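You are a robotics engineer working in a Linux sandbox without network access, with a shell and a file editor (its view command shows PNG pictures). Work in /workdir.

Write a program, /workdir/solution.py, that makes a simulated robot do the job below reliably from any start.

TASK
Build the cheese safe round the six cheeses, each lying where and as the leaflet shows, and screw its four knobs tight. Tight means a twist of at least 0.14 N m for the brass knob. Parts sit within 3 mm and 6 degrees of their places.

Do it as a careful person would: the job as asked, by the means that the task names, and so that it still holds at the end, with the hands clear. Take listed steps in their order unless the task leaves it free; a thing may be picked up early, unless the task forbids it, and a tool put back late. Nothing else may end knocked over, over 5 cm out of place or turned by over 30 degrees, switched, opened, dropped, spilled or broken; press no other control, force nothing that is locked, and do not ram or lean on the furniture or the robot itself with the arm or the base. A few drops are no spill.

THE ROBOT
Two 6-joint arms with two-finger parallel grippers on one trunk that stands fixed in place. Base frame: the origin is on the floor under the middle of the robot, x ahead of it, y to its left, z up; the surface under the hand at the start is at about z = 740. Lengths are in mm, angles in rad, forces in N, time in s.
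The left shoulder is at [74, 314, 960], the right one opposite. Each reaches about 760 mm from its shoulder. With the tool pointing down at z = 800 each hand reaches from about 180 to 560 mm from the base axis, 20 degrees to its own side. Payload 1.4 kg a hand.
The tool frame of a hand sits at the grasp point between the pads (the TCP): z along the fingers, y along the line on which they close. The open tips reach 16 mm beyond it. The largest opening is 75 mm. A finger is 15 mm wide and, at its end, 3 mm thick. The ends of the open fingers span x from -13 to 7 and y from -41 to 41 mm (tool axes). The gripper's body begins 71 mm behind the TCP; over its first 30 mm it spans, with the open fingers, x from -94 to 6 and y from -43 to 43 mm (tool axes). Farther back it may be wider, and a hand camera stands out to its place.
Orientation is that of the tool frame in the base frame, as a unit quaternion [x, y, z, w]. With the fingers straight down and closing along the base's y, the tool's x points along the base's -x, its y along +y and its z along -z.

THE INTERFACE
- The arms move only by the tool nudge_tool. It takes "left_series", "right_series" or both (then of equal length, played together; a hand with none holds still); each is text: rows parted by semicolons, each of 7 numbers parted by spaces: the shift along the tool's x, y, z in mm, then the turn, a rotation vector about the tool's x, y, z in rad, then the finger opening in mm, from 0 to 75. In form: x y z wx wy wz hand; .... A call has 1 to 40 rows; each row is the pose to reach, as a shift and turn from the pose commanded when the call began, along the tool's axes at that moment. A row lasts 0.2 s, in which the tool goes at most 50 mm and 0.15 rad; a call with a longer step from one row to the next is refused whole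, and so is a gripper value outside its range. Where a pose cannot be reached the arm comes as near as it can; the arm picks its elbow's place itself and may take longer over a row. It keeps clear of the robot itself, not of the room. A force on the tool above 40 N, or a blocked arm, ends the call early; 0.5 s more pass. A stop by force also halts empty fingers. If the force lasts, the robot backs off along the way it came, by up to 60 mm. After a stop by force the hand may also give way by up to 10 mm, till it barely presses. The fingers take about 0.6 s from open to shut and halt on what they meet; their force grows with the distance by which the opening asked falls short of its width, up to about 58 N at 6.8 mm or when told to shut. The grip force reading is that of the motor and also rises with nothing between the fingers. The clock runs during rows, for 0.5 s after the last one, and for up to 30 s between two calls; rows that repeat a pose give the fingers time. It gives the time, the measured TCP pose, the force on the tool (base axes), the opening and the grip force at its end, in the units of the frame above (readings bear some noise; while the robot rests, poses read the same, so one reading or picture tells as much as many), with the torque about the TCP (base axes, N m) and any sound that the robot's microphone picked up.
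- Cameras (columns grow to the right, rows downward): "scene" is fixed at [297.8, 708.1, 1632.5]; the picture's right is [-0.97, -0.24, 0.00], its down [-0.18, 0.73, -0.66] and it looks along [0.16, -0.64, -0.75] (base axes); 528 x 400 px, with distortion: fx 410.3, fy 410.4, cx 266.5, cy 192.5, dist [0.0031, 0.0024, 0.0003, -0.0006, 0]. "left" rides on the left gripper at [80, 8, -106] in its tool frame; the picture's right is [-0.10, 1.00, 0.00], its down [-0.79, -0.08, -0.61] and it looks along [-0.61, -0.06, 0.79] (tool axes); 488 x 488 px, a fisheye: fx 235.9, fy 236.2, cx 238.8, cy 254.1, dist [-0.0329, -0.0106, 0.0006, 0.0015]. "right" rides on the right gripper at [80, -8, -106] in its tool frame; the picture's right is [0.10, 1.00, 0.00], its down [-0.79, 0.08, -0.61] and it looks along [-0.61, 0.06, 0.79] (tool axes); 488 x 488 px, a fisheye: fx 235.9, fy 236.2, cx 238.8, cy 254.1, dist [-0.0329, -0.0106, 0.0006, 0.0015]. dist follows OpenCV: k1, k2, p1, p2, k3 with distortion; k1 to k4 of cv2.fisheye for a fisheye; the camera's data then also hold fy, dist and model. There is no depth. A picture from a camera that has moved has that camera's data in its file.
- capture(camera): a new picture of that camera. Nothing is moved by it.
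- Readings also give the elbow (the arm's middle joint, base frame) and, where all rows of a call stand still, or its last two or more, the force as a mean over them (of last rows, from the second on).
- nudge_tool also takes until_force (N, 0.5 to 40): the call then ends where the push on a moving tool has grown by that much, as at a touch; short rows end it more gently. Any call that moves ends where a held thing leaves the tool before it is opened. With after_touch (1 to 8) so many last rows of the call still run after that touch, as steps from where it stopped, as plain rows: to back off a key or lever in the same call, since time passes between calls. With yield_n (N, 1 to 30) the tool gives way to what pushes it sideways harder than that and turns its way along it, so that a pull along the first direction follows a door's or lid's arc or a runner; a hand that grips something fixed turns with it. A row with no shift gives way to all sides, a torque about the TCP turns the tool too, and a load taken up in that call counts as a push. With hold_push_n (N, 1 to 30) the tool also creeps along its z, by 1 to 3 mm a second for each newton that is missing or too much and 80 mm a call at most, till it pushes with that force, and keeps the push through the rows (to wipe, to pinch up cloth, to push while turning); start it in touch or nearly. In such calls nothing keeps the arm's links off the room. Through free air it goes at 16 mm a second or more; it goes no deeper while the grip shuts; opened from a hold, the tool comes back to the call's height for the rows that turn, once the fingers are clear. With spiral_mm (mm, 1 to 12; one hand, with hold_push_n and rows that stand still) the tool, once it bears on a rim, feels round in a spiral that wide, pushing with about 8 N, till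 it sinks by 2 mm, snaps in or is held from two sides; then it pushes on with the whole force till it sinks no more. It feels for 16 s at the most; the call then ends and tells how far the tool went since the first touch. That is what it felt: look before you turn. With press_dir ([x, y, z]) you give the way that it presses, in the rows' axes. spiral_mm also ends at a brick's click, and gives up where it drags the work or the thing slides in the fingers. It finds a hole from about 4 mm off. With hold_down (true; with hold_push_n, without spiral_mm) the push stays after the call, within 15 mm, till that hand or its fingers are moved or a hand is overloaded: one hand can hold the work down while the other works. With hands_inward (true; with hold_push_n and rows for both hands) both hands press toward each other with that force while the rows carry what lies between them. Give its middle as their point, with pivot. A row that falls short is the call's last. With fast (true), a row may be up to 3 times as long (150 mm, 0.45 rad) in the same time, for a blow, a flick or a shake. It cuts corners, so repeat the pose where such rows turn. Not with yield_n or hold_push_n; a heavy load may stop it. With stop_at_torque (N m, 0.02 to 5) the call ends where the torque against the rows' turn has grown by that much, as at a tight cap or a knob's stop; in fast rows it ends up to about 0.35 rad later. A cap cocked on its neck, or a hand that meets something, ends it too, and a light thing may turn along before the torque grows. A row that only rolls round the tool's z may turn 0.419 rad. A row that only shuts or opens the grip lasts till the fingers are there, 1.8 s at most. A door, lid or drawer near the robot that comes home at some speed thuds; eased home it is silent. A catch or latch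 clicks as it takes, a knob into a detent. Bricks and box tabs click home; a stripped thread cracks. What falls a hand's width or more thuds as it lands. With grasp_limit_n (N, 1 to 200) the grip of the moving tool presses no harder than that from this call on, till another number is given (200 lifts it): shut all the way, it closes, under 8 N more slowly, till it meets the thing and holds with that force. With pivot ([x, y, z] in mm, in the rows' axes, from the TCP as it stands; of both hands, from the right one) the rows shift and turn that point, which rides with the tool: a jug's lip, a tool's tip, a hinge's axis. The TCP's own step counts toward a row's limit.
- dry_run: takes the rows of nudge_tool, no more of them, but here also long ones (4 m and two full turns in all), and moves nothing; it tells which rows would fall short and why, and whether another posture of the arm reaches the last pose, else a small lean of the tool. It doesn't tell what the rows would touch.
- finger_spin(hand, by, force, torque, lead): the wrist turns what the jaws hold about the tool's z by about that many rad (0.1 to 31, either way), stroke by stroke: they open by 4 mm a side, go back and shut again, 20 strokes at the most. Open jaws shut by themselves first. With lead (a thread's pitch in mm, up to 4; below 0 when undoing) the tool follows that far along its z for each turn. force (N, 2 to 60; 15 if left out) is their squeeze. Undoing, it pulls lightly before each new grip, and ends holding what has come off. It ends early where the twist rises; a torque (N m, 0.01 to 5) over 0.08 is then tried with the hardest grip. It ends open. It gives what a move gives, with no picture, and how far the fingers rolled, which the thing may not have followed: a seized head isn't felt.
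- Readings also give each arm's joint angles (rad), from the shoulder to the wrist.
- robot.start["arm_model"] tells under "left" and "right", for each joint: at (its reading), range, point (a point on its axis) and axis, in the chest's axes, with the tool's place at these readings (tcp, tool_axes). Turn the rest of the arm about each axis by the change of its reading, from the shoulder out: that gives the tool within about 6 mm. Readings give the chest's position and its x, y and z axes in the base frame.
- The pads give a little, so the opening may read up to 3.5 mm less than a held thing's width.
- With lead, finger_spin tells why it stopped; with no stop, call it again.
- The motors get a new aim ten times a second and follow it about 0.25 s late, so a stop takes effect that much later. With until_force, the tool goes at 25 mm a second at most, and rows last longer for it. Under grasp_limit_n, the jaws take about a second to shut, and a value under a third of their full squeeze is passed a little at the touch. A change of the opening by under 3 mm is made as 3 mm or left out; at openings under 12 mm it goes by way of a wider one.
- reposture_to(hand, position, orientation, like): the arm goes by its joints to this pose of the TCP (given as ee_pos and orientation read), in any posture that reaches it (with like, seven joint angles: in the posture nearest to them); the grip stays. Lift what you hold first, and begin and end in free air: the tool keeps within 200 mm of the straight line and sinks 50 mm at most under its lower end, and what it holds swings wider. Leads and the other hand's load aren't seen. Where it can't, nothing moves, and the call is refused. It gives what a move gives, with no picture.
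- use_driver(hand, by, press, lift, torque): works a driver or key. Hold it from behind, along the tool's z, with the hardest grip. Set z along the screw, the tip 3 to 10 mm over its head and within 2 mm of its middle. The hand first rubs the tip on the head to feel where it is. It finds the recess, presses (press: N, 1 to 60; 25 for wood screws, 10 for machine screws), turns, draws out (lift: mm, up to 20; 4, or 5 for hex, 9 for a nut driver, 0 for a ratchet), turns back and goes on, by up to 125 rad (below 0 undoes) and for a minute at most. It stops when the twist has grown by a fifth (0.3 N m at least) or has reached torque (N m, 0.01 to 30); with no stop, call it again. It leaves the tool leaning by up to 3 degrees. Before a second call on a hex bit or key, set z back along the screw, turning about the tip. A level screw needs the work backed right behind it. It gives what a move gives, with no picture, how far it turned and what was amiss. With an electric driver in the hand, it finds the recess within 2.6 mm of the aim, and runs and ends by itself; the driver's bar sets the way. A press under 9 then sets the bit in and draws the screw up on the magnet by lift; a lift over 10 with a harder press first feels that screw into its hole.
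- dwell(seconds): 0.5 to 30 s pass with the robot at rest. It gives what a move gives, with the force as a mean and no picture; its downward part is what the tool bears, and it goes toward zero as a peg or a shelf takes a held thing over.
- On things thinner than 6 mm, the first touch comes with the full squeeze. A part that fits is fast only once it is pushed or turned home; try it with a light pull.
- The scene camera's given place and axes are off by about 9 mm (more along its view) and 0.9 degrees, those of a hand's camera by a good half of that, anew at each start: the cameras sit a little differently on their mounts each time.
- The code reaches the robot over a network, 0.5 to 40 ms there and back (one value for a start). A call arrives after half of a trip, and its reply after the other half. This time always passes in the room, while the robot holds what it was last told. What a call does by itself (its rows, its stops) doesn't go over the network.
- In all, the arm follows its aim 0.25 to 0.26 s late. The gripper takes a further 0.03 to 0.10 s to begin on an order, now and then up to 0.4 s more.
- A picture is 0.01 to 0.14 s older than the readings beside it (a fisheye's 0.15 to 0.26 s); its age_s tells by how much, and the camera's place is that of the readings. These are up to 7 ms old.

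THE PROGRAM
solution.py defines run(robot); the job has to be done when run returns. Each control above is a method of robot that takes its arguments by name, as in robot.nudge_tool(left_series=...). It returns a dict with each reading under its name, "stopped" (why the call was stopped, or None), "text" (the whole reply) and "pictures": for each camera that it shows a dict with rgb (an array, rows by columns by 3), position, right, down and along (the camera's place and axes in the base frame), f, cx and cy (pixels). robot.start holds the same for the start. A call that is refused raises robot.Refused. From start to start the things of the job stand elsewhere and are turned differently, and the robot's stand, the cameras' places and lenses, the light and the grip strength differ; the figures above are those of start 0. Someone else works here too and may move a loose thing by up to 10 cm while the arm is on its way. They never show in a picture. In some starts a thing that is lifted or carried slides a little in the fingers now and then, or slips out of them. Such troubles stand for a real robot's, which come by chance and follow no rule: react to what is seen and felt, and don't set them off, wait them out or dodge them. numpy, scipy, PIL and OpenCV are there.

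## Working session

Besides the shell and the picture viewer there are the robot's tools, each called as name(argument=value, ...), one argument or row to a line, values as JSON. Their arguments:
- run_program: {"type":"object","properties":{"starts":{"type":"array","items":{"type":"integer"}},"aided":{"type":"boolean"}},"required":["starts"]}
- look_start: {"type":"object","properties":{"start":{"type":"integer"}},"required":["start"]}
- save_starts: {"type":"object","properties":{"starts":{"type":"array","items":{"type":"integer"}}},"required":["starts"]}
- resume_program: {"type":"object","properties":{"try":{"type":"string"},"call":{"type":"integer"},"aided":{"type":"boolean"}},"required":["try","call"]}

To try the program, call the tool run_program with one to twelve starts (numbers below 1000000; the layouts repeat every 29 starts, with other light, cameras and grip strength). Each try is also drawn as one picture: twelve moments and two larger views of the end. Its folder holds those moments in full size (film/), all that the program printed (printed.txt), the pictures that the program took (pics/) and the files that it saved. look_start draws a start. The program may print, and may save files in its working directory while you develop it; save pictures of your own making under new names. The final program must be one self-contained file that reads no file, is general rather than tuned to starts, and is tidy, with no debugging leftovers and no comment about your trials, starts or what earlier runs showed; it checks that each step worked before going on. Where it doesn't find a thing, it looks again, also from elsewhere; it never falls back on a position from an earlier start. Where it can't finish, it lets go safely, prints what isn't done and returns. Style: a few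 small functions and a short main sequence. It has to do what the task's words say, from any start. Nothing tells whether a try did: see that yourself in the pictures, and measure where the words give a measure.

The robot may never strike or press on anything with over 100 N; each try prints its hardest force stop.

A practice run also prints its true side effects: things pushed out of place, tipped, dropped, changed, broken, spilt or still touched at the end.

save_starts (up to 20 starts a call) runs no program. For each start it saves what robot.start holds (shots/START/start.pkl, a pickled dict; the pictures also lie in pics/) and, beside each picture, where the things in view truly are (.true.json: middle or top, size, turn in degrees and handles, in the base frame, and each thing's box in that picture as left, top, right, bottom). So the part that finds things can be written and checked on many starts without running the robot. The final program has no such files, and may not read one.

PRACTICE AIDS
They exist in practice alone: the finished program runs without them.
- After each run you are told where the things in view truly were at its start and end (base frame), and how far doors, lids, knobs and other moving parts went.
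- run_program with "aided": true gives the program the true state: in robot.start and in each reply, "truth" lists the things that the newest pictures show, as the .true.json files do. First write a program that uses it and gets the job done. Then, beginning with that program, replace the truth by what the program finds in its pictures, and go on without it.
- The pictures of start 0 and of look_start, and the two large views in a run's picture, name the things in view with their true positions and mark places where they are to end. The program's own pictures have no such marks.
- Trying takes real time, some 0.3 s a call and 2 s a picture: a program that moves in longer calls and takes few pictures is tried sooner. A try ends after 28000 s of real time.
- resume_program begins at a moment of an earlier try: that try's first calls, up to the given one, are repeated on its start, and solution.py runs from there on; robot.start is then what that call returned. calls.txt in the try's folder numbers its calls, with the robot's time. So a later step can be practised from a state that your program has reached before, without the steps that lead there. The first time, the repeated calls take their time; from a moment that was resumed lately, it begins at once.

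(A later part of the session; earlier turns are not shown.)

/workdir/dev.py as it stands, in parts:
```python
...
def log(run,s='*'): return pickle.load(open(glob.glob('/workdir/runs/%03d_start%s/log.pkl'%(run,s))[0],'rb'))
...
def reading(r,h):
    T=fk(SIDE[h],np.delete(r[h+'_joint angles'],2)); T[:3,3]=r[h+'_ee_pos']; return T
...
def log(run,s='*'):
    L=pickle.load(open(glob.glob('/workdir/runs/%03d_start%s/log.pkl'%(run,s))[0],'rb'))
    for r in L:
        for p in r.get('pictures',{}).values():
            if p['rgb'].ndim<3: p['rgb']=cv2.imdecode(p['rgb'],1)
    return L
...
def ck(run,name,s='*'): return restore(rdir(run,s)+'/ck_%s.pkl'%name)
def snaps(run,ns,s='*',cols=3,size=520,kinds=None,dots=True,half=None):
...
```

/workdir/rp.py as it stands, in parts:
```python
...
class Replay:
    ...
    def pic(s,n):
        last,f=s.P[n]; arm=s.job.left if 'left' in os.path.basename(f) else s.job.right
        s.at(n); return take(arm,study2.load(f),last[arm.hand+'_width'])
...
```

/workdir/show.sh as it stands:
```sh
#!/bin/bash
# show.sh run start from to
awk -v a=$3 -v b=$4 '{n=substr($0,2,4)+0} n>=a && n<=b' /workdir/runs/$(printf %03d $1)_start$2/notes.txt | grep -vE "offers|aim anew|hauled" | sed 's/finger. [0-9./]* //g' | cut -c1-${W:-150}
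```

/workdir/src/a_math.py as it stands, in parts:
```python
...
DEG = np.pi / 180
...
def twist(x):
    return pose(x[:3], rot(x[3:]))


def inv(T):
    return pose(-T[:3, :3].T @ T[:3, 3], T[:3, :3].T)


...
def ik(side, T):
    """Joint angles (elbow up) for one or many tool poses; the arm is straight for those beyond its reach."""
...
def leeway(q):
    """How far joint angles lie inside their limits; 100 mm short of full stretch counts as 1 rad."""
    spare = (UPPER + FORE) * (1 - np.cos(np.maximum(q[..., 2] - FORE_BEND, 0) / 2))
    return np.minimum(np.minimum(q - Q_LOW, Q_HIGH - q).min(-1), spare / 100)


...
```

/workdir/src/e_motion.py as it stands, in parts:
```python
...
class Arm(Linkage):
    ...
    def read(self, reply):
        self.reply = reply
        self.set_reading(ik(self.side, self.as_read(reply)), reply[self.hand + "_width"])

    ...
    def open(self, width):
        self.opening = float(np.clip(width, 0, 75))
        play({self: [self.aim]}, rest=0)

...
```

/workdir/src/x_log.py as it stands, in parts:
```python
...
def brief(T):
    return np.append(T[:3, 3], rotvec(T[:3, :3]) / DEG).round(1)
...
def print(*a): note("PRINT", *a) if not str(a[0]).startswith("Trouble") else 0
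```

```bash
cd /workdir && cat dev.py | head -120; ./show.sh 42 10 535 600
```

```text
import glob, pickle, json, os, sys, time
from tools import montage
for f in sorted(glob.glob('/workdir/src/[a-h]_*.py')): exec(compile(open(f).read(),f,'exec'))
np.set_printoptions(precision=2,suppress=True,linewidth=170)
def start(s): return pickle.load(open('/workdir/shots/%d/start.pkl'%s,'rb'))
def log(run,s='*'): return pickle.load(open(glob.glob('/workdir/runs/%03d_start%s/log.pkl'%(run,s))[0],'rb'))
def cam_pose(p): return pose(p["position"], np.column_stack([p["right"], p["down"], p["along"]]))
def truth(s):
    T=[]
    for f in glob.glob('/workdir/shots/%d/pics/*.true.json'%(s%29)):
        for t in json.load(open(f))['things']:
            if not any(u['name']==t['name'] and np.linalg.norm(np.subtract(u['centre'],t['centre']))<3 for u in T): T.append(t)
    return T
def reading(r,h):
    T=fk(SIDE[h],np.delete(r[h+'_joint angles'],2)); T[:3,3]=r[h+'_ee_pos']; return T
def world(r):
    b=Belief(); arms={}
    for h in SIDE:
        T=reading(r,h); arms[h]=Linkage(b,SIDE[h],ik(SIDE[h],T),inv(T)@cam_pose(r['pictures'][h]))
    return b,arms
def take(arm,p,w=75.0):
    arm.set_reading(ik(arm.side,cam_pose(p)@inv(arm.mount)),w); return Picture(p,arm)
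def overlay(pic,bodies,scale=3,box=None,found=True):
    im=(255*(pic.raw[...,::-1]/255.)**.75).astype(np.uint8)
    if box is None: box=(0,0,488,488)
    x0,y0,x1,y1=box
    im=cv2.resize(im[y0:y1,x0:x1],None,fx=scale,fy=scale,interpolation=cv2.INTER_CUBIC)
    for b,(i,s) in visible_edges(pic,bodies).items():
        uv,n,J=edge_geometry(pic,b,i); o,w=search_edges(pic,uv,n,s,np.full(len(i),.7))
        for p,ww in zip(uv,w):
            cv2.circle(im,tuple((((p-(x0,y0)+.5)*scale-.5)*16).astype(int)),16 if scale<5 else 24,(0,255,0) if ww>.5 else (0,0,255),-1,cv2.LINE_AA,4)
    return im[::-1,::-1].copy()
def crop(pic,body,bodies=None,size=480):
    uv=pic.project(apply(inv(pic.arm.camera.pose())@body.pose(),body.shape.points)); c=(uv.min(0)+uv.max(0))/2; r=int(min(243,(uv.max(0)-uv.min(0)).max()/2+6))
    c=np.clip(c,r,488-r).astype(int)
    im=overlay(pic,bodies or [body],size/(2*r),(c[0]-r,c[1]-r,c[0]+r,c[1]+r)); return cv2.resize(im,(size,size))
KIND={'short gauze panel':'short','marble base':'base','wooden roof':'roof','round white cheese':'white','log cheese':'log','slatted shelf':'shelf','heart cheese':'heart','long gauze panel':'long','grooved post':'post','pyramid cheese':'pyramid','round yellow cheese':'yellow','square cheese':'square'}
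def true_pose(t):
    k=KIND[t['name']]; return flat(*t['centre'][:2],t['foot_top_z'][0]+(TENON if k=='post' else 0),t['yaw']*DEG)
def from_truth(b,T):
    for t in T:
        k=KIND[t['name']]; b.things.append(Frame(b,k).put(None,true_pose(t),lying(.6,.5) if k not in('post','short','long') else spread(.6,.6,1.5,.5,.5,.5)))
    for k,ns in (('post rack',('post',)),('panel rack',('short','long'))):
        P=[t.pose() for t in b.things if t.kind in ns]
        if len(P)==4: b.things.append(Frame(b,k).put(None,flat(*np.mean(P,0)[:2,3],TABLE,yaw_of(P[0])),lying(1,.6)))
def shots(L):
    last=L[0]
    for r in L:
        if 'left_width' in r: last=r
        for h,p in r.get('pictures',{}).items():
            if h in SIDE: yield h,p,last
def retake(arms,h,p,last):
    for o in SIDE:
        if o!=h: arms[o].set_reading(ik(SIDE[o],reading(last,o)),last[o+'_width'])
    return take(arms[h],p,last[h+'_width'])
def pixel_rays(pic,uv):
    d=(uv-pic.centre)/pic.focal; r=np.linalg.norm(d,axis=-1)+1e-9; t=r.copy()
    for _ in range(6): t=r/np.polyval([*pic.dist[::-1],1],t*t)
    return np.concatenate([d*(np.sin(t)/r)[...,None],np.cos(t)[...,None]],-1)
def paint_samples(pic):
    uv=np.stack(np.meshgrid(np.arange(0,488,2.),np.arange(0,340,2.)),-1); C=pic.arm.camera.pose()
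    R=pixel_rays(pic,uv).reshape(-1,3)@C[:3,:3].T; d,p,u=cast_rays(pic,R); X=C[:3,3]+R*d[:,None]
    code=(p*3+np.where(u>.9,0,np.where(abs(u)<.35,1,2))).reshape(uv.shape[:2]).astype(np.uint8); k=np.ones((3,3),np.uint8)
    ok=((cv2.erode(code,k)==cv2.dilate(code,k))&pic.shows(uv)).ravel()&(d<600)&((p!=0)|((X[:,0]>330)&(X[:,0]<700)&(X[:,1]>-550)&(X[:,1]<450)))
    return code.ravel()[ok],tone(pic.rgb[:340:2,::2]).reshape(-1,3)[ok]
def log(run,s='*'):
    L=pickle.load(open(glob.glob('/workdir/runs/%03d_start%s/log.pkl'%(run,s))[0],'rb'))
    for r in L:
        for p in r.get('pictures',{}).values():
            if p['rgb'].ndim<3: p['rgb']=cv2.imdecode(p['rgb'],1)
    return L
exec(compile(open('/workdir/src/x_log.py').read(),'x_log','exec'))
del print; sys.tracebacklimit=-4 if 0 else 8
def note(*a):
    if "offers" not in str(a[0]) or os.environ.get("V"): print(*[round(float(x), 2) if isinstance(x, (float, np.floating)) else x for x in a])
def rdir(run,s='*'): return glob.glob('/workdir/runs/%03d_start%s'%(run,s))[0]
def ck(run,name,s='*'): return restore(rdir(run,s)+'/ck_%s.pkl'%name)
def snaps(run,ns,s='*',cols=3,size=520,kinds=None,dots=True,half=None):
    ims=[]
    for n in ns:
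        j,rows=pickle.load(open(rdir(run,s)+'/snaps/%04d.pkl'%n,'rb')); im=(255*(cv2.imdecode(j,1)/255.)**.7).astype(np.uint8)
        sel=[r[1] for r in rows if (r[0] in kinds if kinds else not r[0].startswith('finger'))] or [np.array([[0,0],[487,487.]])]
        uv=np.vstack(sel); c=(uv.min(0)+uv.max(0))/2; r=half or int(min(243,(uv.max(0)-uv.min(0)).max()/2+25)); c=np.clip(c,r,488-r).astype(int); k=size/(2*r)
        im=cv2.resize(im[c[1]-r:c[1]+r,c[0]-r:c[0]+r],(size,size),interpolation=cv2.INTER_CUBIC)
        for kind,uv,w in rows*dots:
            for p,ww in zip(uv,w): cv2.circle(im,tuple((((p-c+r+.5)*k-.5)*16).astype(int)),18,(0,255,0) if ww>.5 else (0,0,255),-1,cv2.LINE_AA,4)
        ims.append(im[::-1,::-1].copy())
    montage(ims,cols,labels=ns)
def plan_view(job,k=.6):
    im=np.where(job.table[...,None],(90,60,40),(20,20,20)).astype(np.uint8); im=cv2.resize(im,None,fx=3*k,fy=3*k,interpolation=0)
    for t in sorted([t for t in job.things if t.known],key=lambda t:t.pose()[2,3]+t.shape.high[2]):
        P=cv2.convexHull(((apply(t.pose(),t.shape.cloud)[:,1::-1]-GRID[0,0,::-1])*k).astype(np.int32)); cv2.polylines(im,[P],True,(255,255,255),1)
    im=im[::-1,::-1].copy()
    for t in job.things:
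        if t.known and t.kind in SMALL:
            p=(t.pose()[1::-1,3]-GRID[0,0,::-1])*k; cv2.putText(im,t.kind[:2],(int(im.shape[1]-p[0]-7),int(im.shape[0]-p[1]+3)),0,.35,(0,255,255),1)
    return im
[ 537   962]   see right 0.64: log 0.66/81 
[ 537   962]   in hand [-0.48  0.2   0.27 -1.39  0.45  0.9 ] lag [ 1.11 -0.53  2.28] 31.4 6.2
[ 539   964]   see right 0.61: log 0.63/75 
[ 539   964]   see right 0.68: base 0.80/179 shelf 0.75/313 pyramid 0.33/31 white 0.23/29 yellow 0.46/30 heart 0.67/69 square 0.59/94 
[ 543   969]   see right 0.62: log 0.65/69 
[ 543   969]   see right 0.65: base 0.75/123 shelf 0.73/266 pyramid 0.32/34 white 0.34/33 yellow 0.44/33 heart 0.69/75 square 0.59/92 
[ 547   974]   over [-0.2 -0.1  2.7  0.  -0.   0.3]
[ 548   975]   down [-0.8  0.2 -0.1  0.  -0.   0.3] lag [ 1.17 -0.03 -0.17]
[ 551   978]   see right 0.61: log 0.64/72 base 0.78/152 shelf 0.73/311 pyramid 0.26/33 white 0.32/31 yellow 0.36/34 heart 0.66/70 square 0.72/96 
[ 551   978]   left at [ 0.1  0.8 -0.4  0.   0.  -0.1]
[ 554   989]   see left 0.78: base 0.87/215 shelf 0.77/326 pyramid 0.30/17 white 0.56/19 yellow 0.55/23 
[ 554   989]   see left 0.61: heart 0.63/78 
[ 554   989]   see left 0.68: log 0.70/77 
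[ 554   989]   see left 0.67: square 0.70/86 
[ 556   994]   see left 0.74: base 0.79/229 shelf 0.76/308 yellow 0.41/41 
[ 556   994]   see left 0.68: heart 0.72/52 
[ 556   994]   see left 0.59: log 0.62/54 
[ 556   994]   see left 0.64: square 0.67/88 
[ 556   994]   inspected ('heart', array([-51.6,   0. ,   0.4])) ('log', array([-1.1,  1. ,  0.5])) ('square', array([51.3, -1. , 90.1]))
[ 556   994] CHECKPOINT square
[ 556   994] PICK post 2.87 left 39 tilt 40.0 w 26.0 [428.1 337.9] -> [ 453.2 -134.1  765.    -0.2    0.1   75.2]
[ 558  1000]   see left 0.73: post 0.75/128 post rack 0.67/34 post 0.73/113 post 0.67/119 post 0.81/110 
[ 558  1000]   moved [-0.2  0.3  0.2  0.1  0.  -0.4]
[ 560  1004]   at grasp [-0.2  0.6 -0.  -0.1  0.1 -0. ] lag [ 1.05  0.1  -0.17]
[ 561  1006]   grip 25.5 32.1 [ 0.98 -0.18 -0.31]
[ 564  1009]   see left 0.63: post 0.64/103 
[ 564  1009]   in hand [-1.38 -0.09  1.03  0.62  0.01 -0.63] lag [1.27 0.38 1.52] 25.5 32.1
[ 566  1017]   see left 0.61: post 0.71/101 WIDE3 0.35
[ 566  1017]   see left 0.65: base 0.90/39 shelf 0.73/109 heart 0.62/40 log 0.74/28 square 0.56/7 WIDE1 0.36
[ 566  1017]   over [ 2.4  2.2 53.5 13.8 -1.8  1. ]
[ 568  1020]   see left 0.39: post 0.49/98 WIDE6 0.30
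[ 568  1020]   see left 0.09: base 0.14/28 shelf 0.05/117 white 0.05/16 heart 0.15/35 log 0.19/15 
[ 568  1020] trouble the base is not where it was
[ 569  1022] TROUBLE the base is not where it was
[ 570  1023] SEARCH ['base'] [405.28 -19.94 740.  ]
[ 575  1038] SEARCH ['base'] [ 270. -100.  740.]
[ 579  1050] SEARCH ['base'] [270. 150. 740.]
[ 583  1058] SEARCH ['base'] [ 270. -350.  740.]
[ 587  1074] SEARCH ['base'] [270. 400. 740.]
[ 591  1084] SEARCH ['base'] [ 480. -100.  740.]
[ 595  1095] SEARCH ['base'] [480. 150. 740.]
[ 599  1104] SEARCH ['base'] [ 480. -350.  740.]
```

```bash
cd /workdir && ./show.sh 42 23 495 790 | head -150
```

```text
[ 496   828]   at grasp [ 0.2  0.2 -0.3 -0.  -0.1  0.1] lag [-0.23 -0.92  0.15]
[ 497   830]   grip 7.0 48.4 [ 1.19 -0.53 -0.36]
[ 500   833]   see left 0.81: panel rack 0.77/95 long 0.85/112 short 0.81/131 long 0.81/72 
[ 501   833]   see left 0.75: short 0.77/109 
[ 501   833]   in hand [-0.37  0.    0.44 -0.04  0.02 -0.  ] lag [-0.52 -1.21 -1.44] 7.0 47.6
[ 503   839]   see left 0.70: short 0.72/109 
[ 503   839]   see left 0.70: base 0.63/35 shelf 0.71/174 pyramid 0.24/8 yellow 0.52/18 heart 0.62/47 log 0.63/68 square 0.78/96 post 0.76/35 post 0.7
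[ 503   839]   over [  1.   19.3 124.3   0.5   0.2   0. ]
[ 506   842]   see left 0.69: short 0.71/105 
[ 506   842]   see left 0.70: base 0.79/35 shelf 0.69/139 pyramid 0.26/13 white 0.27/6 yellow 0.49/21 heart 0.64/77 log 0.63/76 square 0.78/96 post 0.
[ 508   845]   try 0 0 [  0.3  -0.  112.3  -0.   -0.2   0.2]
[ 510   846]   see left 0.71: short 0.73/104 
[ 510   846]   see left 0.69: base 0.80/36 shelf 0.68/145 pyramid 0.16/10 white 0.45/7 yellow 0.51/19 heart 0.65/76 log 0.61/75 square 0.76/97 post 0.
[ 510   846]    -> [ -0.8  -0.1 104.2  -0.   -0.    0.1] [ 1.01 -0.6   0.77]
[ 512   848]   see left 0.67: short 0.69/99 
[ 512   848]   see left 0.70: base 0.84/35 shelf 0.70/152 white 0.65/10 yellow 0.50/17 heart 0.66/76 log 0.63/77 square 0.74/97 post 0.86/48 post 0.76
[ 519   858]   see left 0.55: short 0.74/18 WIDE2 0.00
[ 519   858]   see left 0.61: base 0.57/49 shelf 0.55/138 pyramid 0.24/26 white 0.30/16 yellow 0.21/11 heart 0.75/57 log 0.58/61 square 0.63/43 post 0
[ 519   858]   home [ 4.4 -0.1  6.8 -0.1 -2.8 -0.1] [-0.79 -1.33 -3.6 ]
[ 519   858] trouble the short sticks on its way down
[ 523   866]   see left 0.62: short 0.72/110 WIDE2 0.56
[ 523   866]   see left 0.68: base 0.66/37 shelf 0.69/202 pyramid 0.30/13 white 0.43/7 yellow 0.52/18 heart 0.63/75 log 0.63/78 square 0.78/96 post 0.
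[ 523   866]   over [ -8.1  18.7 119.3   0.5   2.7  -0.1]
[ 526   869]   see left 0.69: short 0.72/92 
[ 526   869]   see left 0.69: base 0.78/35 shelf 0.67/137 pyramid 0.23/12 white 0.31/6 yellow 0.47/21 heart 0.62/72 log 0.61/76 square 0.78/96 post 0.
[ 529   873]   try 0 0 [  0.2  -1.  112.2  -0.1  -0.1   0.1]
[ 531   875]   see left 0.67: short 0.69/92 
[ 531   875]   see left 0.68: base 0.80/36 shelf 0.65/143 pyramid 0.16/10 white 0.42/6 yellow 0.50/19 heart 0.64/76 log 0.60/75 square 0.76/97 post 0.
[ 531   875]    -> [ -0.4  -0.2 104.2   0.    0.2   0.2] [ 0.28 -0.21  0.69]
[ 533   877]   see left 0.64: short 0.66/86 
[ 533   877]   see left 0.69: base 0.84/35 shelf 0.69/151 pyramid 0.08/6 white 0.67/9 yellow 0.55/17 heart 0.63/76 log 0.63/77 square 0.74/97 post 0.8
[ 540   886]   see left 0.49: short 0.67/18 WIDE5 0.00
[ 540   886]   see left 0.61: base 0.61/58 shelf 0.55/129 pyramid 0.26/25 white 0.27/16 yellow 0.16/11 heart 0.75/55 log 0.57/61 square 0.62/43 post 0
[ 540   886]   home [ 6.2  0.5  8.7  0.2 -3.8  0. ] [-0.65 -1.34 -3.48]
[ 540   886] trouble the short sticks on its way down
[ 542   894] TROUBLE the short sticks on its way down
[ 545   901]   see left 0.57: short 0.67/95 WIDE1 0.55
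[ 550   908]   over [ 0.5  0.4  3.8  0.  -0.1 -0.3]
[ 551   909]   down [ 0.6  0.3  1.4 -0.  -0.2 -0.3] lag [-0.57 -0.23 -1.61]
[ 554   912]   see left 0.63: short 0.64/104 
[ 554   912]   left at [-1.1  0.1  0.  -0.  -0.1 -0.2]
[ 554   912] PICK short 1.47 right 126 tilt 30.0 w 8 [405.4  80.6] -> [ 436.1 -247.6  764.6   -0.     0.1  179.8]
[ 557   924]   see right 0.72: short 0.73/113 
[ 557   924]   moved [-1.4 -0.3 -0.1 -0.1  0.1  0.2]
[ 561   930]   at grasp [-0.2 -0.9 -0.8 -0.2  0.1 -0. ] lag [ 1.57 -0.01  1.94]
[ 562   931]   grip 7.0 48.8 [0.69 0.37 0.93]
[ 565   935]   see right 0.77: short 0.79/108 
[ 565   935]   in hand [ 0.05  0.01  2.37  0.01  0.34 -0.08] lag [0.58 1.28 1.79] 7.0 48.8
[ 567   940]   see right 0.65: short 0.66/103 
[ 567   940]   see right 0.69: base 0.67/110 shelf 0.74/317 pyramid 0.44/28 white 0.46/25 yellow 0.56/24 heart 0.65/67 log 0.61/80 square 0.64/97 post
[ 567   940]   over [  2.9  16.8 126.3   0.1  -0.    0.7]
[ 570   943]   see right 0.66: short 0.68/105 
[ 570   943]   see right 0.70: base 0.70/107 shelf 0.74/281 pyramid 0.46/30 white 0.44/25 yellow 0.56/26 heart 0.67/66 log 0.62/79 square 0.66/97 post
[ 573   947]   try 0 0 [ -0.4   0.  111.5  -0.2   0.    0.2]
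[ 575   949]   see right 0.65: short 0.67/99 
[ 575   949]   see right 0.70: base 0.72/109 shelf 0.74/277 pyramid 0.55/31 white 0.51/26 yellow 0.59/26 heart 0.67/66 log 0.63/81 square 0.66/97 post
[ 575   949]    -> [ -0.8   0.5 103.4  -0.    0.2   0.1] [1.67 0.32 0.57]
[ 577   951]   see right 0.64: short 0.66/96 
[ 577   951]   see right 0.70: base 0.76/113 shelf 0.74/265 pyramid 0.42/18 white 0.50/22 yellow 0.60/25 heart 0.63/68 log 0.65/81 square 0.65/99 post
[ 584   961]   see right 0.53: short 0.59/25 
[ 584   961]   see right 0.70: base 0.81/104 shelf 0.69/164 yellow 0.37/7 heart 0.69/57 log 0.66/71 square 0.70/78 post 0.77/74 post 0.66/35 post 0.68
[ 584   961]   home [-0.3  0.2 -0.7 -0.2 -0.1  0.1] [-0.4  -0.37 -2.63]
[ 587   964]   see right 0.72: short 0.76/48 base 0.84/123 shelf 0.73/209 pyramid 0.27/6 white 0.43/12 yellow 0.50/11 heart 0.67/74 log 0.66/76 square
[ 587   964]   left at [ 0.2  0.  -0.2 -0.4 -0.   0.3]
[ 587   964] RACK 60.0 11.67 [ -3. -35.  20.] l -11 6
[ 587   964] PICK knob 4.87 left 4 tilt 20.0 w 22.0 [538.2 254.1] -> [384.  59. 740.   0.   0. -30.]
[ 590   976]   see left 0.78: knob 0.84/40 
[ 590   976]   moved [-1.3 -0.9  0.1  0.   0.1  1.4]
[ 592   979]   at grasp [-0.3 -0.1  0.2  0.   0.2 -0.1] lag [ 0.61  0.43 -1.33]
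[ 593   980]   grip 21.0 36.6 [ 0.52  0.63 -1.34]
[ 596   983]   see left 0.64: knob 0.70/36 
[ 596   983]   in hand [ 0.29  0.16 -0.17 -0.29  0.32  0.54] lag [ 0.57 -0.17  0.4 ] 21.0 36.6
[ 598   986]   see left 0.65: knob 0.70/36 
[ 603   993]   over [ 0.5 -0.   2.3 -0.1 -0.1 -0. ]
[ 604   994]   down [ 0.4 -0.1  0.8 -0.  -0.1 -0. ] lag [-0.12 -1.05 -2.21]
[ 607   997]   see left 0.81: knob 0.87/41 
[ 607   997]   left at [ 0.1 -0.1  0.1  0.   0.1  0. ]
[ 607   997] PICK knob 5.19 left 26 tilt 20.0 w 22.0 [570.6 318. ] -> [384. 122. 740.  -0.  -0. -90.]
[ 609  1003]   see left 0.83: knob 0.89/41 
[ 609  1003]   moved [-0.5 -1.2  0.   0.   0.1 -2.2]
[ 611  1006]   at grasp [-0.6 -0.3 -0.2  0.1  0.2  0.1] lag [-0.07 -0.7  -0.73]
[ 612  1007]   grip 21.2 39.8 [-0.38 -0.31 -0.94]
[ 615  1010]   see left 0.65: knob 0.70/37 
[ 615  1010]   in hand [ 0.41  0.05 -0.17 -0.05  0.93  0.18] lag [-0.16 -0.42  0.61] 21.2 40.4
[ 617  1015]   see left 0.58: knob 0.63/32 
[ 622  1022]   over [ 0.6  0.3  2.  -0.1 -0.2  0. ]
[ 623  1023]   down [ 0.5 -0.9  0.7 -0.3 -0.1  0. ] lag [ 0.24 -0.35 -2.02]
[ 626  1026]   see left 0.80: knob 0.86/41 
[ 626  1026]   left at [-0.1  0.3  0.1 -0.   0.1  0.2]
[ 626  1026] CHECKPOINT cleared
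[ 629  1037]   see left 0.80: panel rack 0.80/198 long 0.86/37 short 0.82/47 
[ 629  1037]   moved [ 0.5 -0.5 -0.   0.1 -0.1  0. ]
[ 631  1038]   see left 0.76: panel rack 0.75/177 long 0.83/25 short 0.82/30 
[ 635  1044]   in socket [ 0.18 -0.37  2.9 ] [ 0. -0. -0.] [ 0.08 -0.88 -1.03]
[ 638  1047]   grip 15.2 [-0.82 -0.88 -1.22]
[ 647  1061]   see left 0.80: panel rack 0.80/197 long 0.81/42 short 0.81/63 
[ 647  1061]   slid to [617.  177.3 740.1  -0.   -0.  -66.6] [616.4 175.1 740.   -0.   -0.  -65.7] [615.7 173.6 739.   -0.7   0.  -65.9]
[ 647  1061] PICK short 2.56 left 54 tilt 40.0 w 8 [600.4 169. ] -> [436.8 -47.7 764.2  -0.1  -0.   -0.2]
[ 649  1064]   see left 0.76: short 0.79/84 panel rack 0.77/188 long 0.77/148 long 0.84/129 
[ 649  1064]   moved [ 0.9  0.9 -0.3  0.2 -0.1 -0. ]
[ 651  1067]   at grasp [-0.7 -0.   0.   0.1 -0.1 -0.1] lag [-0.23 -0.06 -0.84]
[ 652  1068]   grip 7.6 21.0 [ 0.47 -0.16  0.06]
[ 655  1072]   see left 0.79: panel rack 0.77/175 long 0.77/154 long 0.84/125 
[ 656  1072]   see left 0.61: short 0.63/107 
[ 656  1072]   in hand [-1.36 -0.43 -1.81  0.32  1.25  1.38] lag [-0.04 -0.9   1.3 ] 7.4 20.9
[ 658  1077]   see left 0.54: short 0.64/108 WIDE3 0.53
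[ 658  1077]   see left 0.70: base 0.65/46 shelf 0.74/245 pyramid 0.49/18 white 0.53/22 yellow 0.60/19 heart 0.68/69 log 0.62/78 square 0.76/96 post 0
[ 658  1077]   over [  5.9  17.  125.6  -1.   -1.2   0. ]
[ 661  1080]   see left 0.62: short 0.63/105 
[ 661  1080]   see left 0.71: base 0.78/45 shelf 0.74/239 pyramid 0.32/18 white 0.51/21 yellow 0.58/24 heart 0.61/79 log 0.61/76 square 0.77/96 post 0
[ 664  1084]   try 0 0 [  0.9  -0.7 112.7  -0.   -0.1   0.3]
[ 666  1086]   see left 0.64: short 0.66/102 
[ 666  1086]   see left 0.70: base 0.83/41 shelf 0.72/238 pyramid 0.29/16 white 0.43/20 yellow 0.58/20 heart 0.64/78 log 0.62/77 square 0.76/96 post 0
[ 666  1086]    -> [  0.4   0.5 103.    0.1  -0.    0.2] [0.21 0.17 1.82]
[ 668  1088]   see left 0.64: short 0.66/97 
[ 668  1088]   see left 0.69: base 0.83/41 shelf 0.70/220 pyramid 0.19/13 white 0.49/18 yellow 0.53/21 heart 0.64/77 log 0.60/76 square 0.76/96 post 0
[ 675  1098]   see left 0.52: short 0.62/16 
[ 675  1098]   see left 0.66: base 0.74/70 shelf 0.64/150 pyramid 0.15/15 white 0.21/12 yellow 0.17/7 heart 0.71/65 log 0.63/65 square 0.65/49 post 0.
[ 675  1098]   home [ 0.6  0.3 -0.6 -0.2 -0.1  0.1] [-0.18 -0.49 -2.62]
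[ 678  1101]   see left 0.72: short 0.78/33 base 0.86/83 shelf 0.66/191 white 0.31/8 heart 0.69/72 log 0.66/67 square 0.67/75 post 0.66/70 post 0.69/8
[ 678  1101]   left at [-0.2  0.4 -0.1 -0.4  0.   0. ]
[ 678  1101] CHECKPOINT short
[ 678  1101] PICK long 3.67 left 63 tilt 50.0 w 8 [635.8 184.3] -> [ 361.5 -147.5  764.3   -0.1   -0.1  -90.2]
[ 680  1106]   see left 0.81: long 0.83/102 panel rack 0.71/221 long 0.82/153 
[ 680  1106]   moved [ 1.5 -0.  -0.   0.3  0.  -0.2]
[ 682  1109]   at grasp [-0.4  0.2 -0.5 -0.1  0.1  0.1] lag [ 0.31  0.24 -0.13]
[ 683  1111]   grip 7.6 23.3 [ 0.01  0.43 -0.64]
[ 686  1115]   see left 0.78: panel rack 0.75/183 long 0.83/149 
[ 687  1115]   see left 0.76: long 0.77/132 
[ 687  1115]   in hand [ 0.09  0.11  0.61 -0.08 -0.01 -0.37] lag [ 0.08 -1.17  1.49] 7.6 23.5
[ 689  1121]   see left 0.65: long 0.67/132 
[ 689  1121]   see left 0.67: base 0.22/10 shelf 0.73/154 pyramid 0.38/22 heart 0.64/72 log 0.61/82 square 0.71/40 post 0.73/91 post 0.64/108 short 0.
[ 689  1121]   over [ -1.9 -14.5 127.4   0.    0.1   0.2]
[ 692  1124]   see left 0.68: long 0.70/132 
[ 692  1124]   see left 0.64: base 0.24/7 shelf 0.71/160 pyramid 0.25/27 heart 0.64/71 log 0.55/82 square 0.71/45 post 0.73/88 post 0.57/64 short 0.72
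[ 695  1128]   try 0 0 [  2.1   0.3 114.7  -0.   -0.1  -0.1]
[ 697  1130]   see left 0.72: long 0.74/131 
[ 697  1130]   see left 0.65: base 0.18/6 shelf 0.72/164 pyramid 0.45/25 heart 0.63/70 log 0.58/82 square 0.69/53 post 0.71/89 post 0.54/51 post 0.57/
[ 697  1130]    -> [ -0.1  -0.2 103.8   0.    0.3  -0.2] [ 0.06 -1.21  2.19]
[ 699  1131]   see left 0.71: long 0.73/130 
[ 699  1131]   see left 0.62: base 0.18/9 shelf 0.75/162 pyramid 0.38/25 yellow 0.61/10 heart 0.56/68 log 0.58/67 square 0.65/61 post 0.73/96 post 0.4
[ 706  1141]   see left 0.35: long 0.62/7 WIDE7 0.00
[ 706  1141]   see left 0.69: post 0.83/15 post 0.66/53 short 0.87/10 
[ 706  1141]   home [ 19.9   0.7   9.2  -0.2 -12.2  -0.3] [-0.12  0.36 -3.19]
[ 706  1141] trouble the long sticks on its way down
[ 710  1150]   see left 0.59: long 0.68/114 WIDE2 0.42
[ 710  1150]   see left 0.67: base 0.52/48 shelf 0.72/207 pyramid 0.31/21 yellow 0.42/18 heart 0.58/74 log 0.60/76 square 0.74/83 post 0.78/92 post 0.
[ 710  1150]   over [-22.6 -17.2 121.   -0.1  12.   -0. ]
[ 713  1153]   see left 0.71: long 0.72/132 
[ 713  1153]   see left 0.67: shelf 0.72/156 pyramid 0.31/25 heart 0.66/71 log 0.60/82 square 0.72/43 post 0.75/89 post 0.62/52 short 0.72/62 
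```

```bash
cd /workdir && export OMP_NUM_THREADS=1 && cat > tmp/a.py <<'E'
exec(open('/workdir/dev.py').read())
L=log(42,10)
for r in L:
    if 562<=r['n']<=570 :
        print(r['n'],r['call'],r.get('t'),r.get('stopped'),r.get('left_wrist_force'), [l for l in r.get('text','').split('\n') if 'sound' in l or 'heard' in l])
        for t in r.get('truth',[]) if r['call']=='capture' else []:
            if t['centre'][2]>770 or 'base' in t['name']: print('    ',t['name'],t['centre'],t.get('yaw'),t.get('tilt'))
snaps(42,[564,566,568],s=10,half=243)
E
python tmp/a.py
```

```text
562 nudge_tool 1007.8 None [-0.1, 0.1, -1.1] []
563 nudge_tool 1009.3 None [0.7, 0.6, -0.9] []
564 capture None None None []
     marble base [411.0, -17.0, 752.0] 75.0 0
     grooved post [441.0, 386.0, 820.0] 78.0 0
     grooved post [422.0, 338.0, 867.0] 79.0 1
     grooved post [420.0, 288.0, 820.0] 78.0 0
     grooved post [410.0, 239.0, 820.0] 78.0 0
     short gauze panel [522.0, 209.0, 800.0] -74.0 0
     short gauze panel [558.0, 219.0, 800.0] -74.0 0
     long gauze panel [344.0, 248.0, 794.0] -90.0 0
     long gauze panel [362.0, 456.0, 794.0] 91.0 0
     slatted shelf [412.0, -17.0, 792.0] 75.0 0
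     round white cheese [398.0, -67.0, 781.0] 176.0 0
     pyramid cheese [411.0, -19.0, 783.0] 165.0 0
     round yellow cheese [425.0, 33.0, 777.0] -143.0 0
     heart cheese [397.0, -67.0, 832.0] 76.0 0
     log cheese [409.0, -17.0, 834.0] -105.0 0
565 nudge_tool 1016.9 None [-1.4, 2.4, 7.3] []
566 capture None None None []
     marble base [411.0, -17.0, 752.0] 75.0 0
     grooved post [441.0, 386.0, 820.0] 78.0 0
     grooved post [468.0, -135.0, 874.0] 76.0 13
     grooved post [420.0, 288.0, 820.0] 78.0 0
     grooved post [410.0, 239.0, 820.0] 78.0 0
     short gauze panel [522.0, 209.0, 800.0] -74.0 0
     short gauze panel [558.0, 219.0, 800.0] -74.0 0
     long gauze panel [344.0, 248.0, 794.0] -90.0 0
     long gauze panel [362.0, 456.0, 794.0] 91.0 0
     slatted shelf [412.0, -18.0, 792.0] 75.0 0
     round white cheese [398.0, -67.0, 781.0] 176.0 0
     pyramid cheese [411.0, -19.0, 783.0] 165.0 0
     round yellow cheese [425.0, 33.0, 777.0] -143.0 0
     heart cheese [397.0, -67.0, 832.0] 76.0 0
     log cheese [409.0, -17.0, 834.0] -105.0 0
567 nudge_tool 1019.5 None [-0.2, -0.5, -1.0] []
568 capture None None None []
     marble base [411.0, -17.0, 752.0] 75.0 0
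     grooved post [441.0, 386.0, 820.0] 78.0 0
     grooved post [440.0, -136.0, 834.0] 75.0 24
     grooved post [420.0, 288.0, 820.0] 78.0 0
     grooved post [410.0, 239.0, 820.0] 78.0 0
     short gauze panel [522.0, 209.0, 800.0] -74.0 0
     short gauze panel [558.0, 219.0, 800.0] -74.0 0
     long gauze panel [344.0, 248.0, 794.0] -90.0 0
     long gauze panel [362.0, 456.0, 794.0] 91.0 0
     slatted shelf [418.0, -23.0, 792.0] 75.0 0
     round white cheese [398.0, -67.0, 781.0] 176.0 0
     pyramid cheese [411.0, -19.0, 783.0] 165.0 0
     round yellow cheese [425.0, 33.0, 777.0] -143.0 0
     heart cheese [371.0, -141.0, 771.0] 78.0 43
     log cheese [387.0, -85.0, 835.0] 61.0 113
569 nudge_tool 1022.2 None [0.4, 1.1, 1.6] []
570 nudge_tool 1023.2 None [-0.4, 1.9, 2.2] []
```

View /workdir/tmp/m.png

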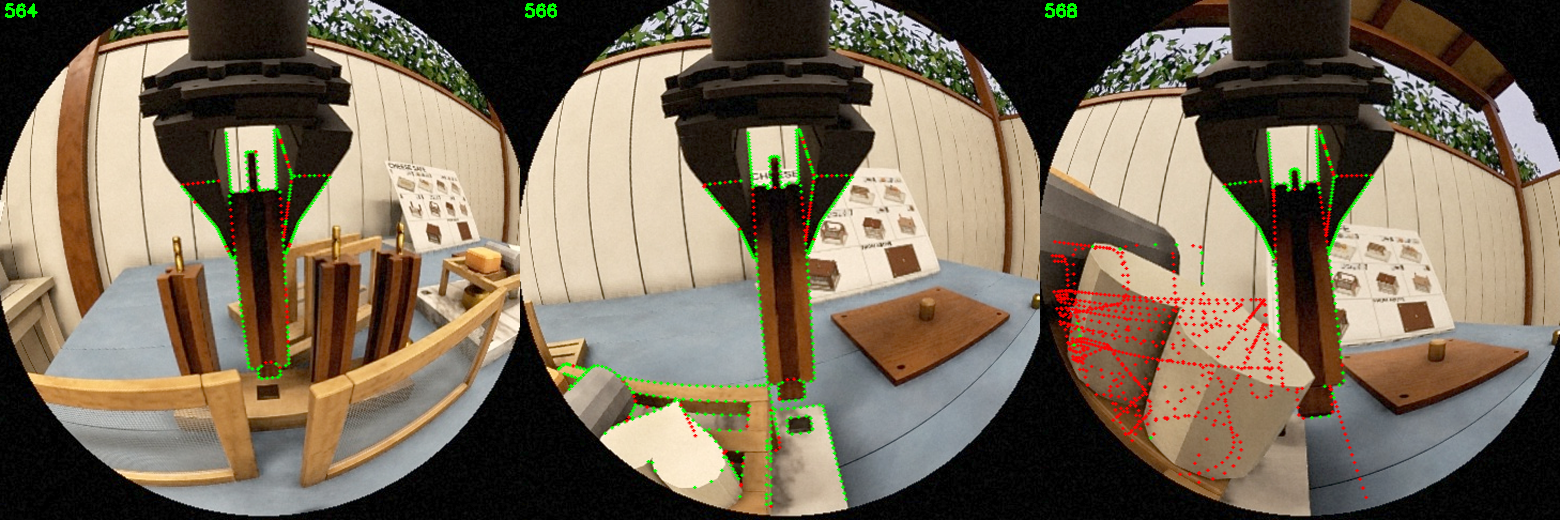

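```bash
cd /workdir && export OMP_NUM_THREADS=1 && cat rp.py && cat > tmp/a.py <<'E'
exec(open('/workdir/dev.py').read())
L=log(42,10)
job=ck(42,'square',10)
arm=job.left; aim=arm.aim
for r in L:
    if 557<=r['n']<=569 and r['call']=='nudge_tool' and 'left_series' in r['args']:
        row=np.array(r['args']['left_series'].split(';')[-1].split(),float)
        aim=aim@twist(row[:6]); T=reading(r,'left')
        print(r['n'],len(r['args']['left_series'].split(';')),brief(inv(aim)@T),(ik(1,T)-ik(1,aim))/DEG, r['left_wrist_force'],r['left_moment'],r['left_width'],r['left_grip_force'],T[:3,3])
snaps(42,[512,519,540,699,706,763],s=23,half=243)
E
python tmp/a.py
```

```text
"""Replay helpers: pictures and readings of a run"""
from dev import *
import study2
class Replay:
    def __init__(s,run,start,name):
        s.job=ck(run,name,start); s.L={r['n']:r for r in log(run,start)}; s.P={r['n']:(last,f) for r,last,f in study2.pictures(run,start)}
    def at(s,n):
        while 'left_width' not in s.L[n]: n-=1
        for a in s.job.arms: a.read(s.L[n])
    def pic(s,n):
        last,f=s.P[n]; arm=s.job.left if 'left' in os.path.basename(f) else s.job.right
        s.at(n); return take(arm,study2.load(f),last[arm.hand+'_width'])
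    def truth(s,n,name): return [t for t in study2.things(s.L[n]) if name in t['name']]
557 19 [ 0.2  0.6 -0.5  0.5  0.1  0.4] [-0.35  0.12 -0.24  0.44 -0.66 -0.74] [-0.3, 0.8, -0.3] [-0.03, 0.02, 0.0] 34.5 0.1 [401.  347.  928.9]
559 9 [ 0.4  0.4 -1.3  0.  -0.1  0.2] [-0.16 -0.33  0.22  0.05 -0.14 -0.28] [0.1, 0.0, 1.0] [-0.03, 0.02, 0.01] 34.5 0.1 [423.  342.4 859.7]
560 3 [ 0.6 -0.3 -0.8  0.1 -0.1  0.2] [-0.07 -0.28  0.35 -0.16 -0.17 -0.21] [-1.1, 0.6, 0.2] [0.03, 0.02, 0.01] 34.5 0.1 [423.5 341.4 858.4]
561 2 [ 0.5  0.  -0.9  0.2  0.1  0.1] [-0.16 -0.14 -0.01  0.36 -0.28 -0.27] [-1.0, 0.6, 0.9] [0.0, -0.03, 0.01] 25.5 32.1 [423.6 341.7 858.5]
562 7 [ 1.9 -0.1  0.1 -0.   0.2 -0. ] [-0.03 -0.02  0.28 -0.08  0.04 -0.03] [-0.1, 0.1, -1.1] [0.01, -0.03, 0.01] 25.5 32.2 [422.4 341.6 881.2]
563 5 [ 1.7 -0.2  0.3 -0.1  0.2 -0.2] [ 0.05  0.02  0.2  -0.02  0.22  0.19] [0.7, 0.6, -0.9] [0.0, 0.04, 0.02] 25.5 32.1 [415.3 342.9 904.9]
565 30 [-17.8   3.   -5.   -1.   -3.5   0.3] [-0.11 -1.   -0.07 -1.59  2.63 -1.44] [-1.4, 2.4, 7.3] [0.27, 0.15, -0.02] 25.6 32.4 [ 462.  -145.9  906.9]
567 7 [-10.   -2.5   0.2   0.3  -2.5  -1.3] [ 0.01 -0.38  0.51 -2.75  1.03 -0.01] [-0.2, -0.5, -1.0] [-0.06, -0.09, -0.01] 25.5 32.4 [ 437.6 -145.3  866.8]
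569 2 [-8.8 -2.1  0.1  0.2 -2.1 -1.1] [ 0.01 -0.34  0.4  -2.27  0.92 -0.01] [0.4, 1.1, 1.6] [0.03, 0.05, -0.04] 25.5 32.4 [ 436.9 -144.8  865.8]
```

View /workdir/tmp/m.png

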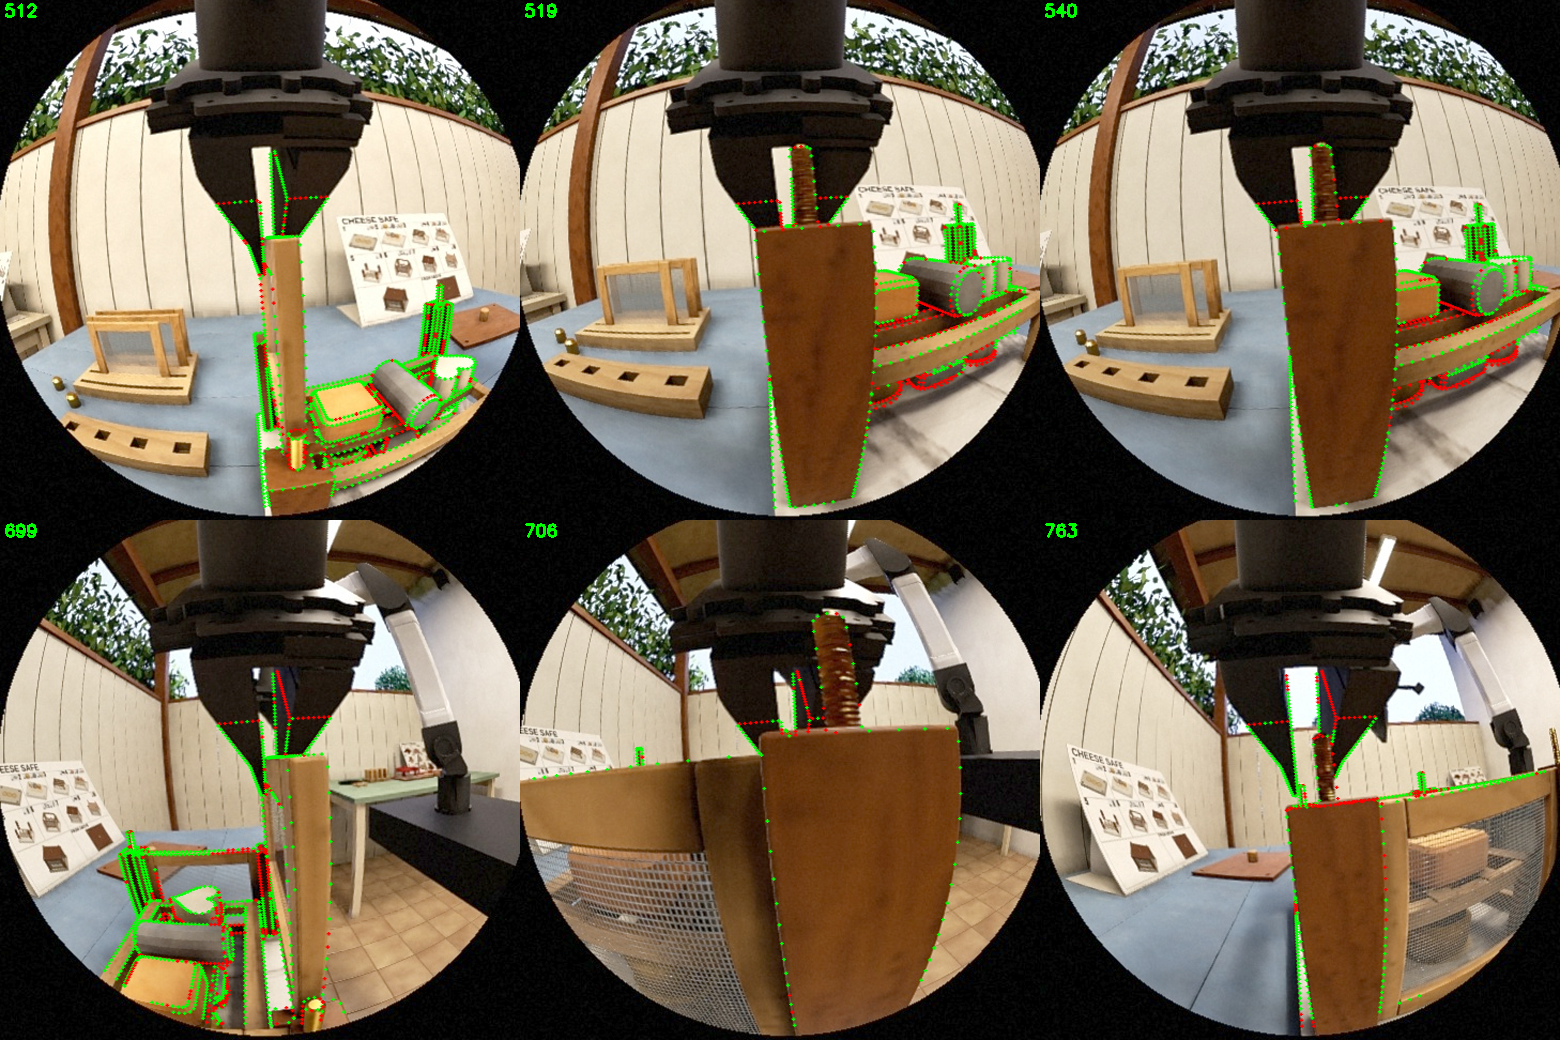

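```bash
cd /workdir && export OMP_NUM_THREADS=1 && cat > tmp/a.py <<'E'
from rp import *
R=Replay(42,10,'square'); job=R.job; arm=job.left; aim=arm.aim
for n in range(557,570):
    r=R.L[n]
    if r['call']=='nudge_tool' and 'left_series' in r['args']:
        rows=[np.array(x.split(),float) for x in r['args']['left_series'].split(';')]
        if n==565:
            for row in rows:
                A=aim@twist(row[:6]); print(A[:3,3],ik(1,A)/DEG, leeway(ik(1,A)))
            print(r['text'][-400:]); print(r['left_elbow'],r['right_ee_pos'],r['right_elbow'])
        aim=aim@twist(rows[-1][:6])
        print(n,'read',ik(1,reading(r,'left'))/DEG, r['t'])
    if r['call']=='capture':
        p=R.pic(n); print(n,'pic',arm.q/DEG)
E
python tmp/a.py 2>&1 | tail -60 || true; PYTHONPATH=. python tmp/a.py | tail -60
```

```text
557 read [-13.57  -7.77 130.98  16.78  73.65 -17.22] 1000.3
558 pic [-13.45  -7.8  131.    16.73  73.82 -17.09]
559 read [-11.73   4.91 136.97  -2.64  74.8  -15.45] 1002.8
560 read [-11.53   5.21 136.97  -2.91  74.91 -15.26] 1004.0
561 read [-11.62   5.35 136.61  -2.38  74.8  -15.33] 1005.8
562 read [-11.61   1.85 133.98   3.92  74.86 -15.33] 1007.8
563 read [-12.08  -2.43 132.    10.34  74.72 -15.58] 1009.3
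564 pic [-11.99  -2.5  132.14  10.21  74.82 -15.52]
[413.7  343.05 916.08] [-12.27  -4.01 130.81  12.94  74.41 -15.88] 0.7708904963357708
[410.5  343.01 926.33] [-12.4   -5.62 129.76  15.65  74.32 -15.99] 0.7892604749199275
[406.66 342.72 937.41] [-12.52  -7.34 128.58  18.59  74.24 -16.08] 0.8098359691377142
[402.27 341.88 949.68] [-12.55  -9.11 127.15  21.86  74.22 -16.11] 0.8347844834442775
[397.4  340.15 963.44] [-12.42 -10.9  125.35  25.55  74.28 -16.02] 0.8663169592352844
[392.86 336.71 978.94] [-11.92 -12.42 122.86  29.74  74.57 -15.64] 0.9096062878362319
[389.76 330.49 996.47] [-10.74 -13.31 119.34  34.45  75.26 -14.74] 0.934694412906313
[ 390.77  319.66 1015.51] [ -8.39 -12.79 114.27  39.52  76.64 -12.95] 0.8461665900353181
[ 396.43  305.28 1032.22] [ -5.19 -10.79 108.45  43.98  78.54 -10.51] 0.7684325749071328
[ 405.5   287.38 1046.48] [ -1.36  -7.67 102.12  47.92  80.8   -7.58] 0.6995815317996126
[ 416.77  265.47 1058.36] [ 2.98 -3.69 95.33 51.53 83.38 -4.26] 0.6365467042267698
[ 429.07  239.1  1067.57] [ 7.76  0.98 88.16 54.89 86.21 -0.61] 0.5779395420940729
[ 441.19  207.96 1073.64] [12.89  6.22 80.71 58.   89.26  3.32] 0.5236307815944978
[ 451.76  172.02 1076.13] [18.29 11.9  73.07 60.86 92.47  7.45] 0.4737107973402943
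[ 459.39  131.65 1074.72] [23.9  17.92 65.39 63.43 95.8  11.74] 0.42886153772108004
[ 462.91   89.32 1069.31] [29.4  23.93 58.11 65.54 99.06 15.95] 0.381837011036742
[ 462.3    48.42 1060.58] [ 34.46  29.53  51.73  67.   102.06  19.82] 0.28080784716987434
[ 458.58   10.1  1049.09] [ 39.    34.64  46.39  67.74 104.76  23.29] 0.2078910748158423
[ 452.9   -24.97 1035.37] [ 43.01  39.23  42.18  67.69 107.14  26.36] 0.15792770070734904
[ 446.72  -56.24 1019.7 ] [ 46.41  43.22  39.26  66.72 109.16  28.96] 0.12727342766805522
[ 441.66  -83.22 1002.08] [ 49.12  46.53  37.89  64.6  110.77  31.03] 0.11405724697049763
[ 439.23 -105.26  982.6 ] [ 51.05  49.06  38.31  61.15 111.92  32.5 ] 0.1180095740772404
[ 439.71 -121.43  962.7 ] [ 52.18  50.76  40.26  56.74 112.59  33.36] 0.13742613885005617
[ 441.81 -131.11  946.07] [ 52.67  51.7   42.74  52.56 112.88  33.73] 0.16416679847414856
[ 444.2  -137.09  932.29] [ 52.86  52.25  45.17  48.87 113.    33.88] 0.1927404697792695
[ 446.41 -141.08  920.46] [ 52.94  52.63  47.44  45.6  113.04  33.93] 0.2213356964351507
[ 448.32 -143.92  910.03] [ 52.96  52.92  49.52  42.66 113.05  33.94] 0.2493131675338013
[ 450.   -145.94  900.57] [ 52.94  53.15  51.47  39.95 113.05  33.93] 0.27701095873566306
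[ 451.41 -147.57  891.56] [ 52.93  53.36  53.34  37.37 113.04  33.92] 0.30482094229340523
[ 451.41 -147.57  891.56] [ 52.93  53.36  53.34  37.37 113.04  33.92] 0.30482094229340523
 -0.027, 0.077]
right_wrist_force: [0.3, -0.1, -0.5]
right_moment: [0.03, 0.03, 0.0]
right_width: 38.4
right_grip_force: 0.0
right_joint angles: [-0.649, 0.166, 0.0, 1.52, 1.293, 1.559, -0.157]
right_elbow: [111.0, -337.9, 1220.0]
left joints allow a turn about the tool's z of: [2.618, -1.396]
chest position: [0.0, -0.1, 959.8]
chest axes: [[1.0, 0.0, 0.0001], [0.0, 1.0, 0.0], [-0.0001, 0.0, 1.0]]
[198.0, 118.0, 1122.0] [303.7, -491.2, 1007.4] [111.0, -337.9, 1220.0]
565 read [ 52.81  52.36  53.26  35.78 115.67  32.47] 1016.9
566 pic [ 52.84  52.43  53.18  35.8  115.71  32.54]
567 read [ 56.35  43.06  87.98  -2.86 121.43  30.62] 1019.5
568 pic [ 56.34  43.18  87.78  -2.4  121.32  30.61]
569 read [ 56.35  43.1   87.87  -2.39 121.32  30.62] 1022.2Traceback (most recent call last):
  File "/workdir/tmp/a.py", line 1, in <module>
    from rp import *
  File "/workdir/rp.py", line 2, in <module>
    from dev import *
  File "/workdir/dev.py", line 2, in <module>
    from tools import montage
  File "/workdir/tools.py", line 1, in <module>
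    import cv2, numpy as np, json, pickle, glob, os
ModuleNotFoundError: No module named 'cv2'
```

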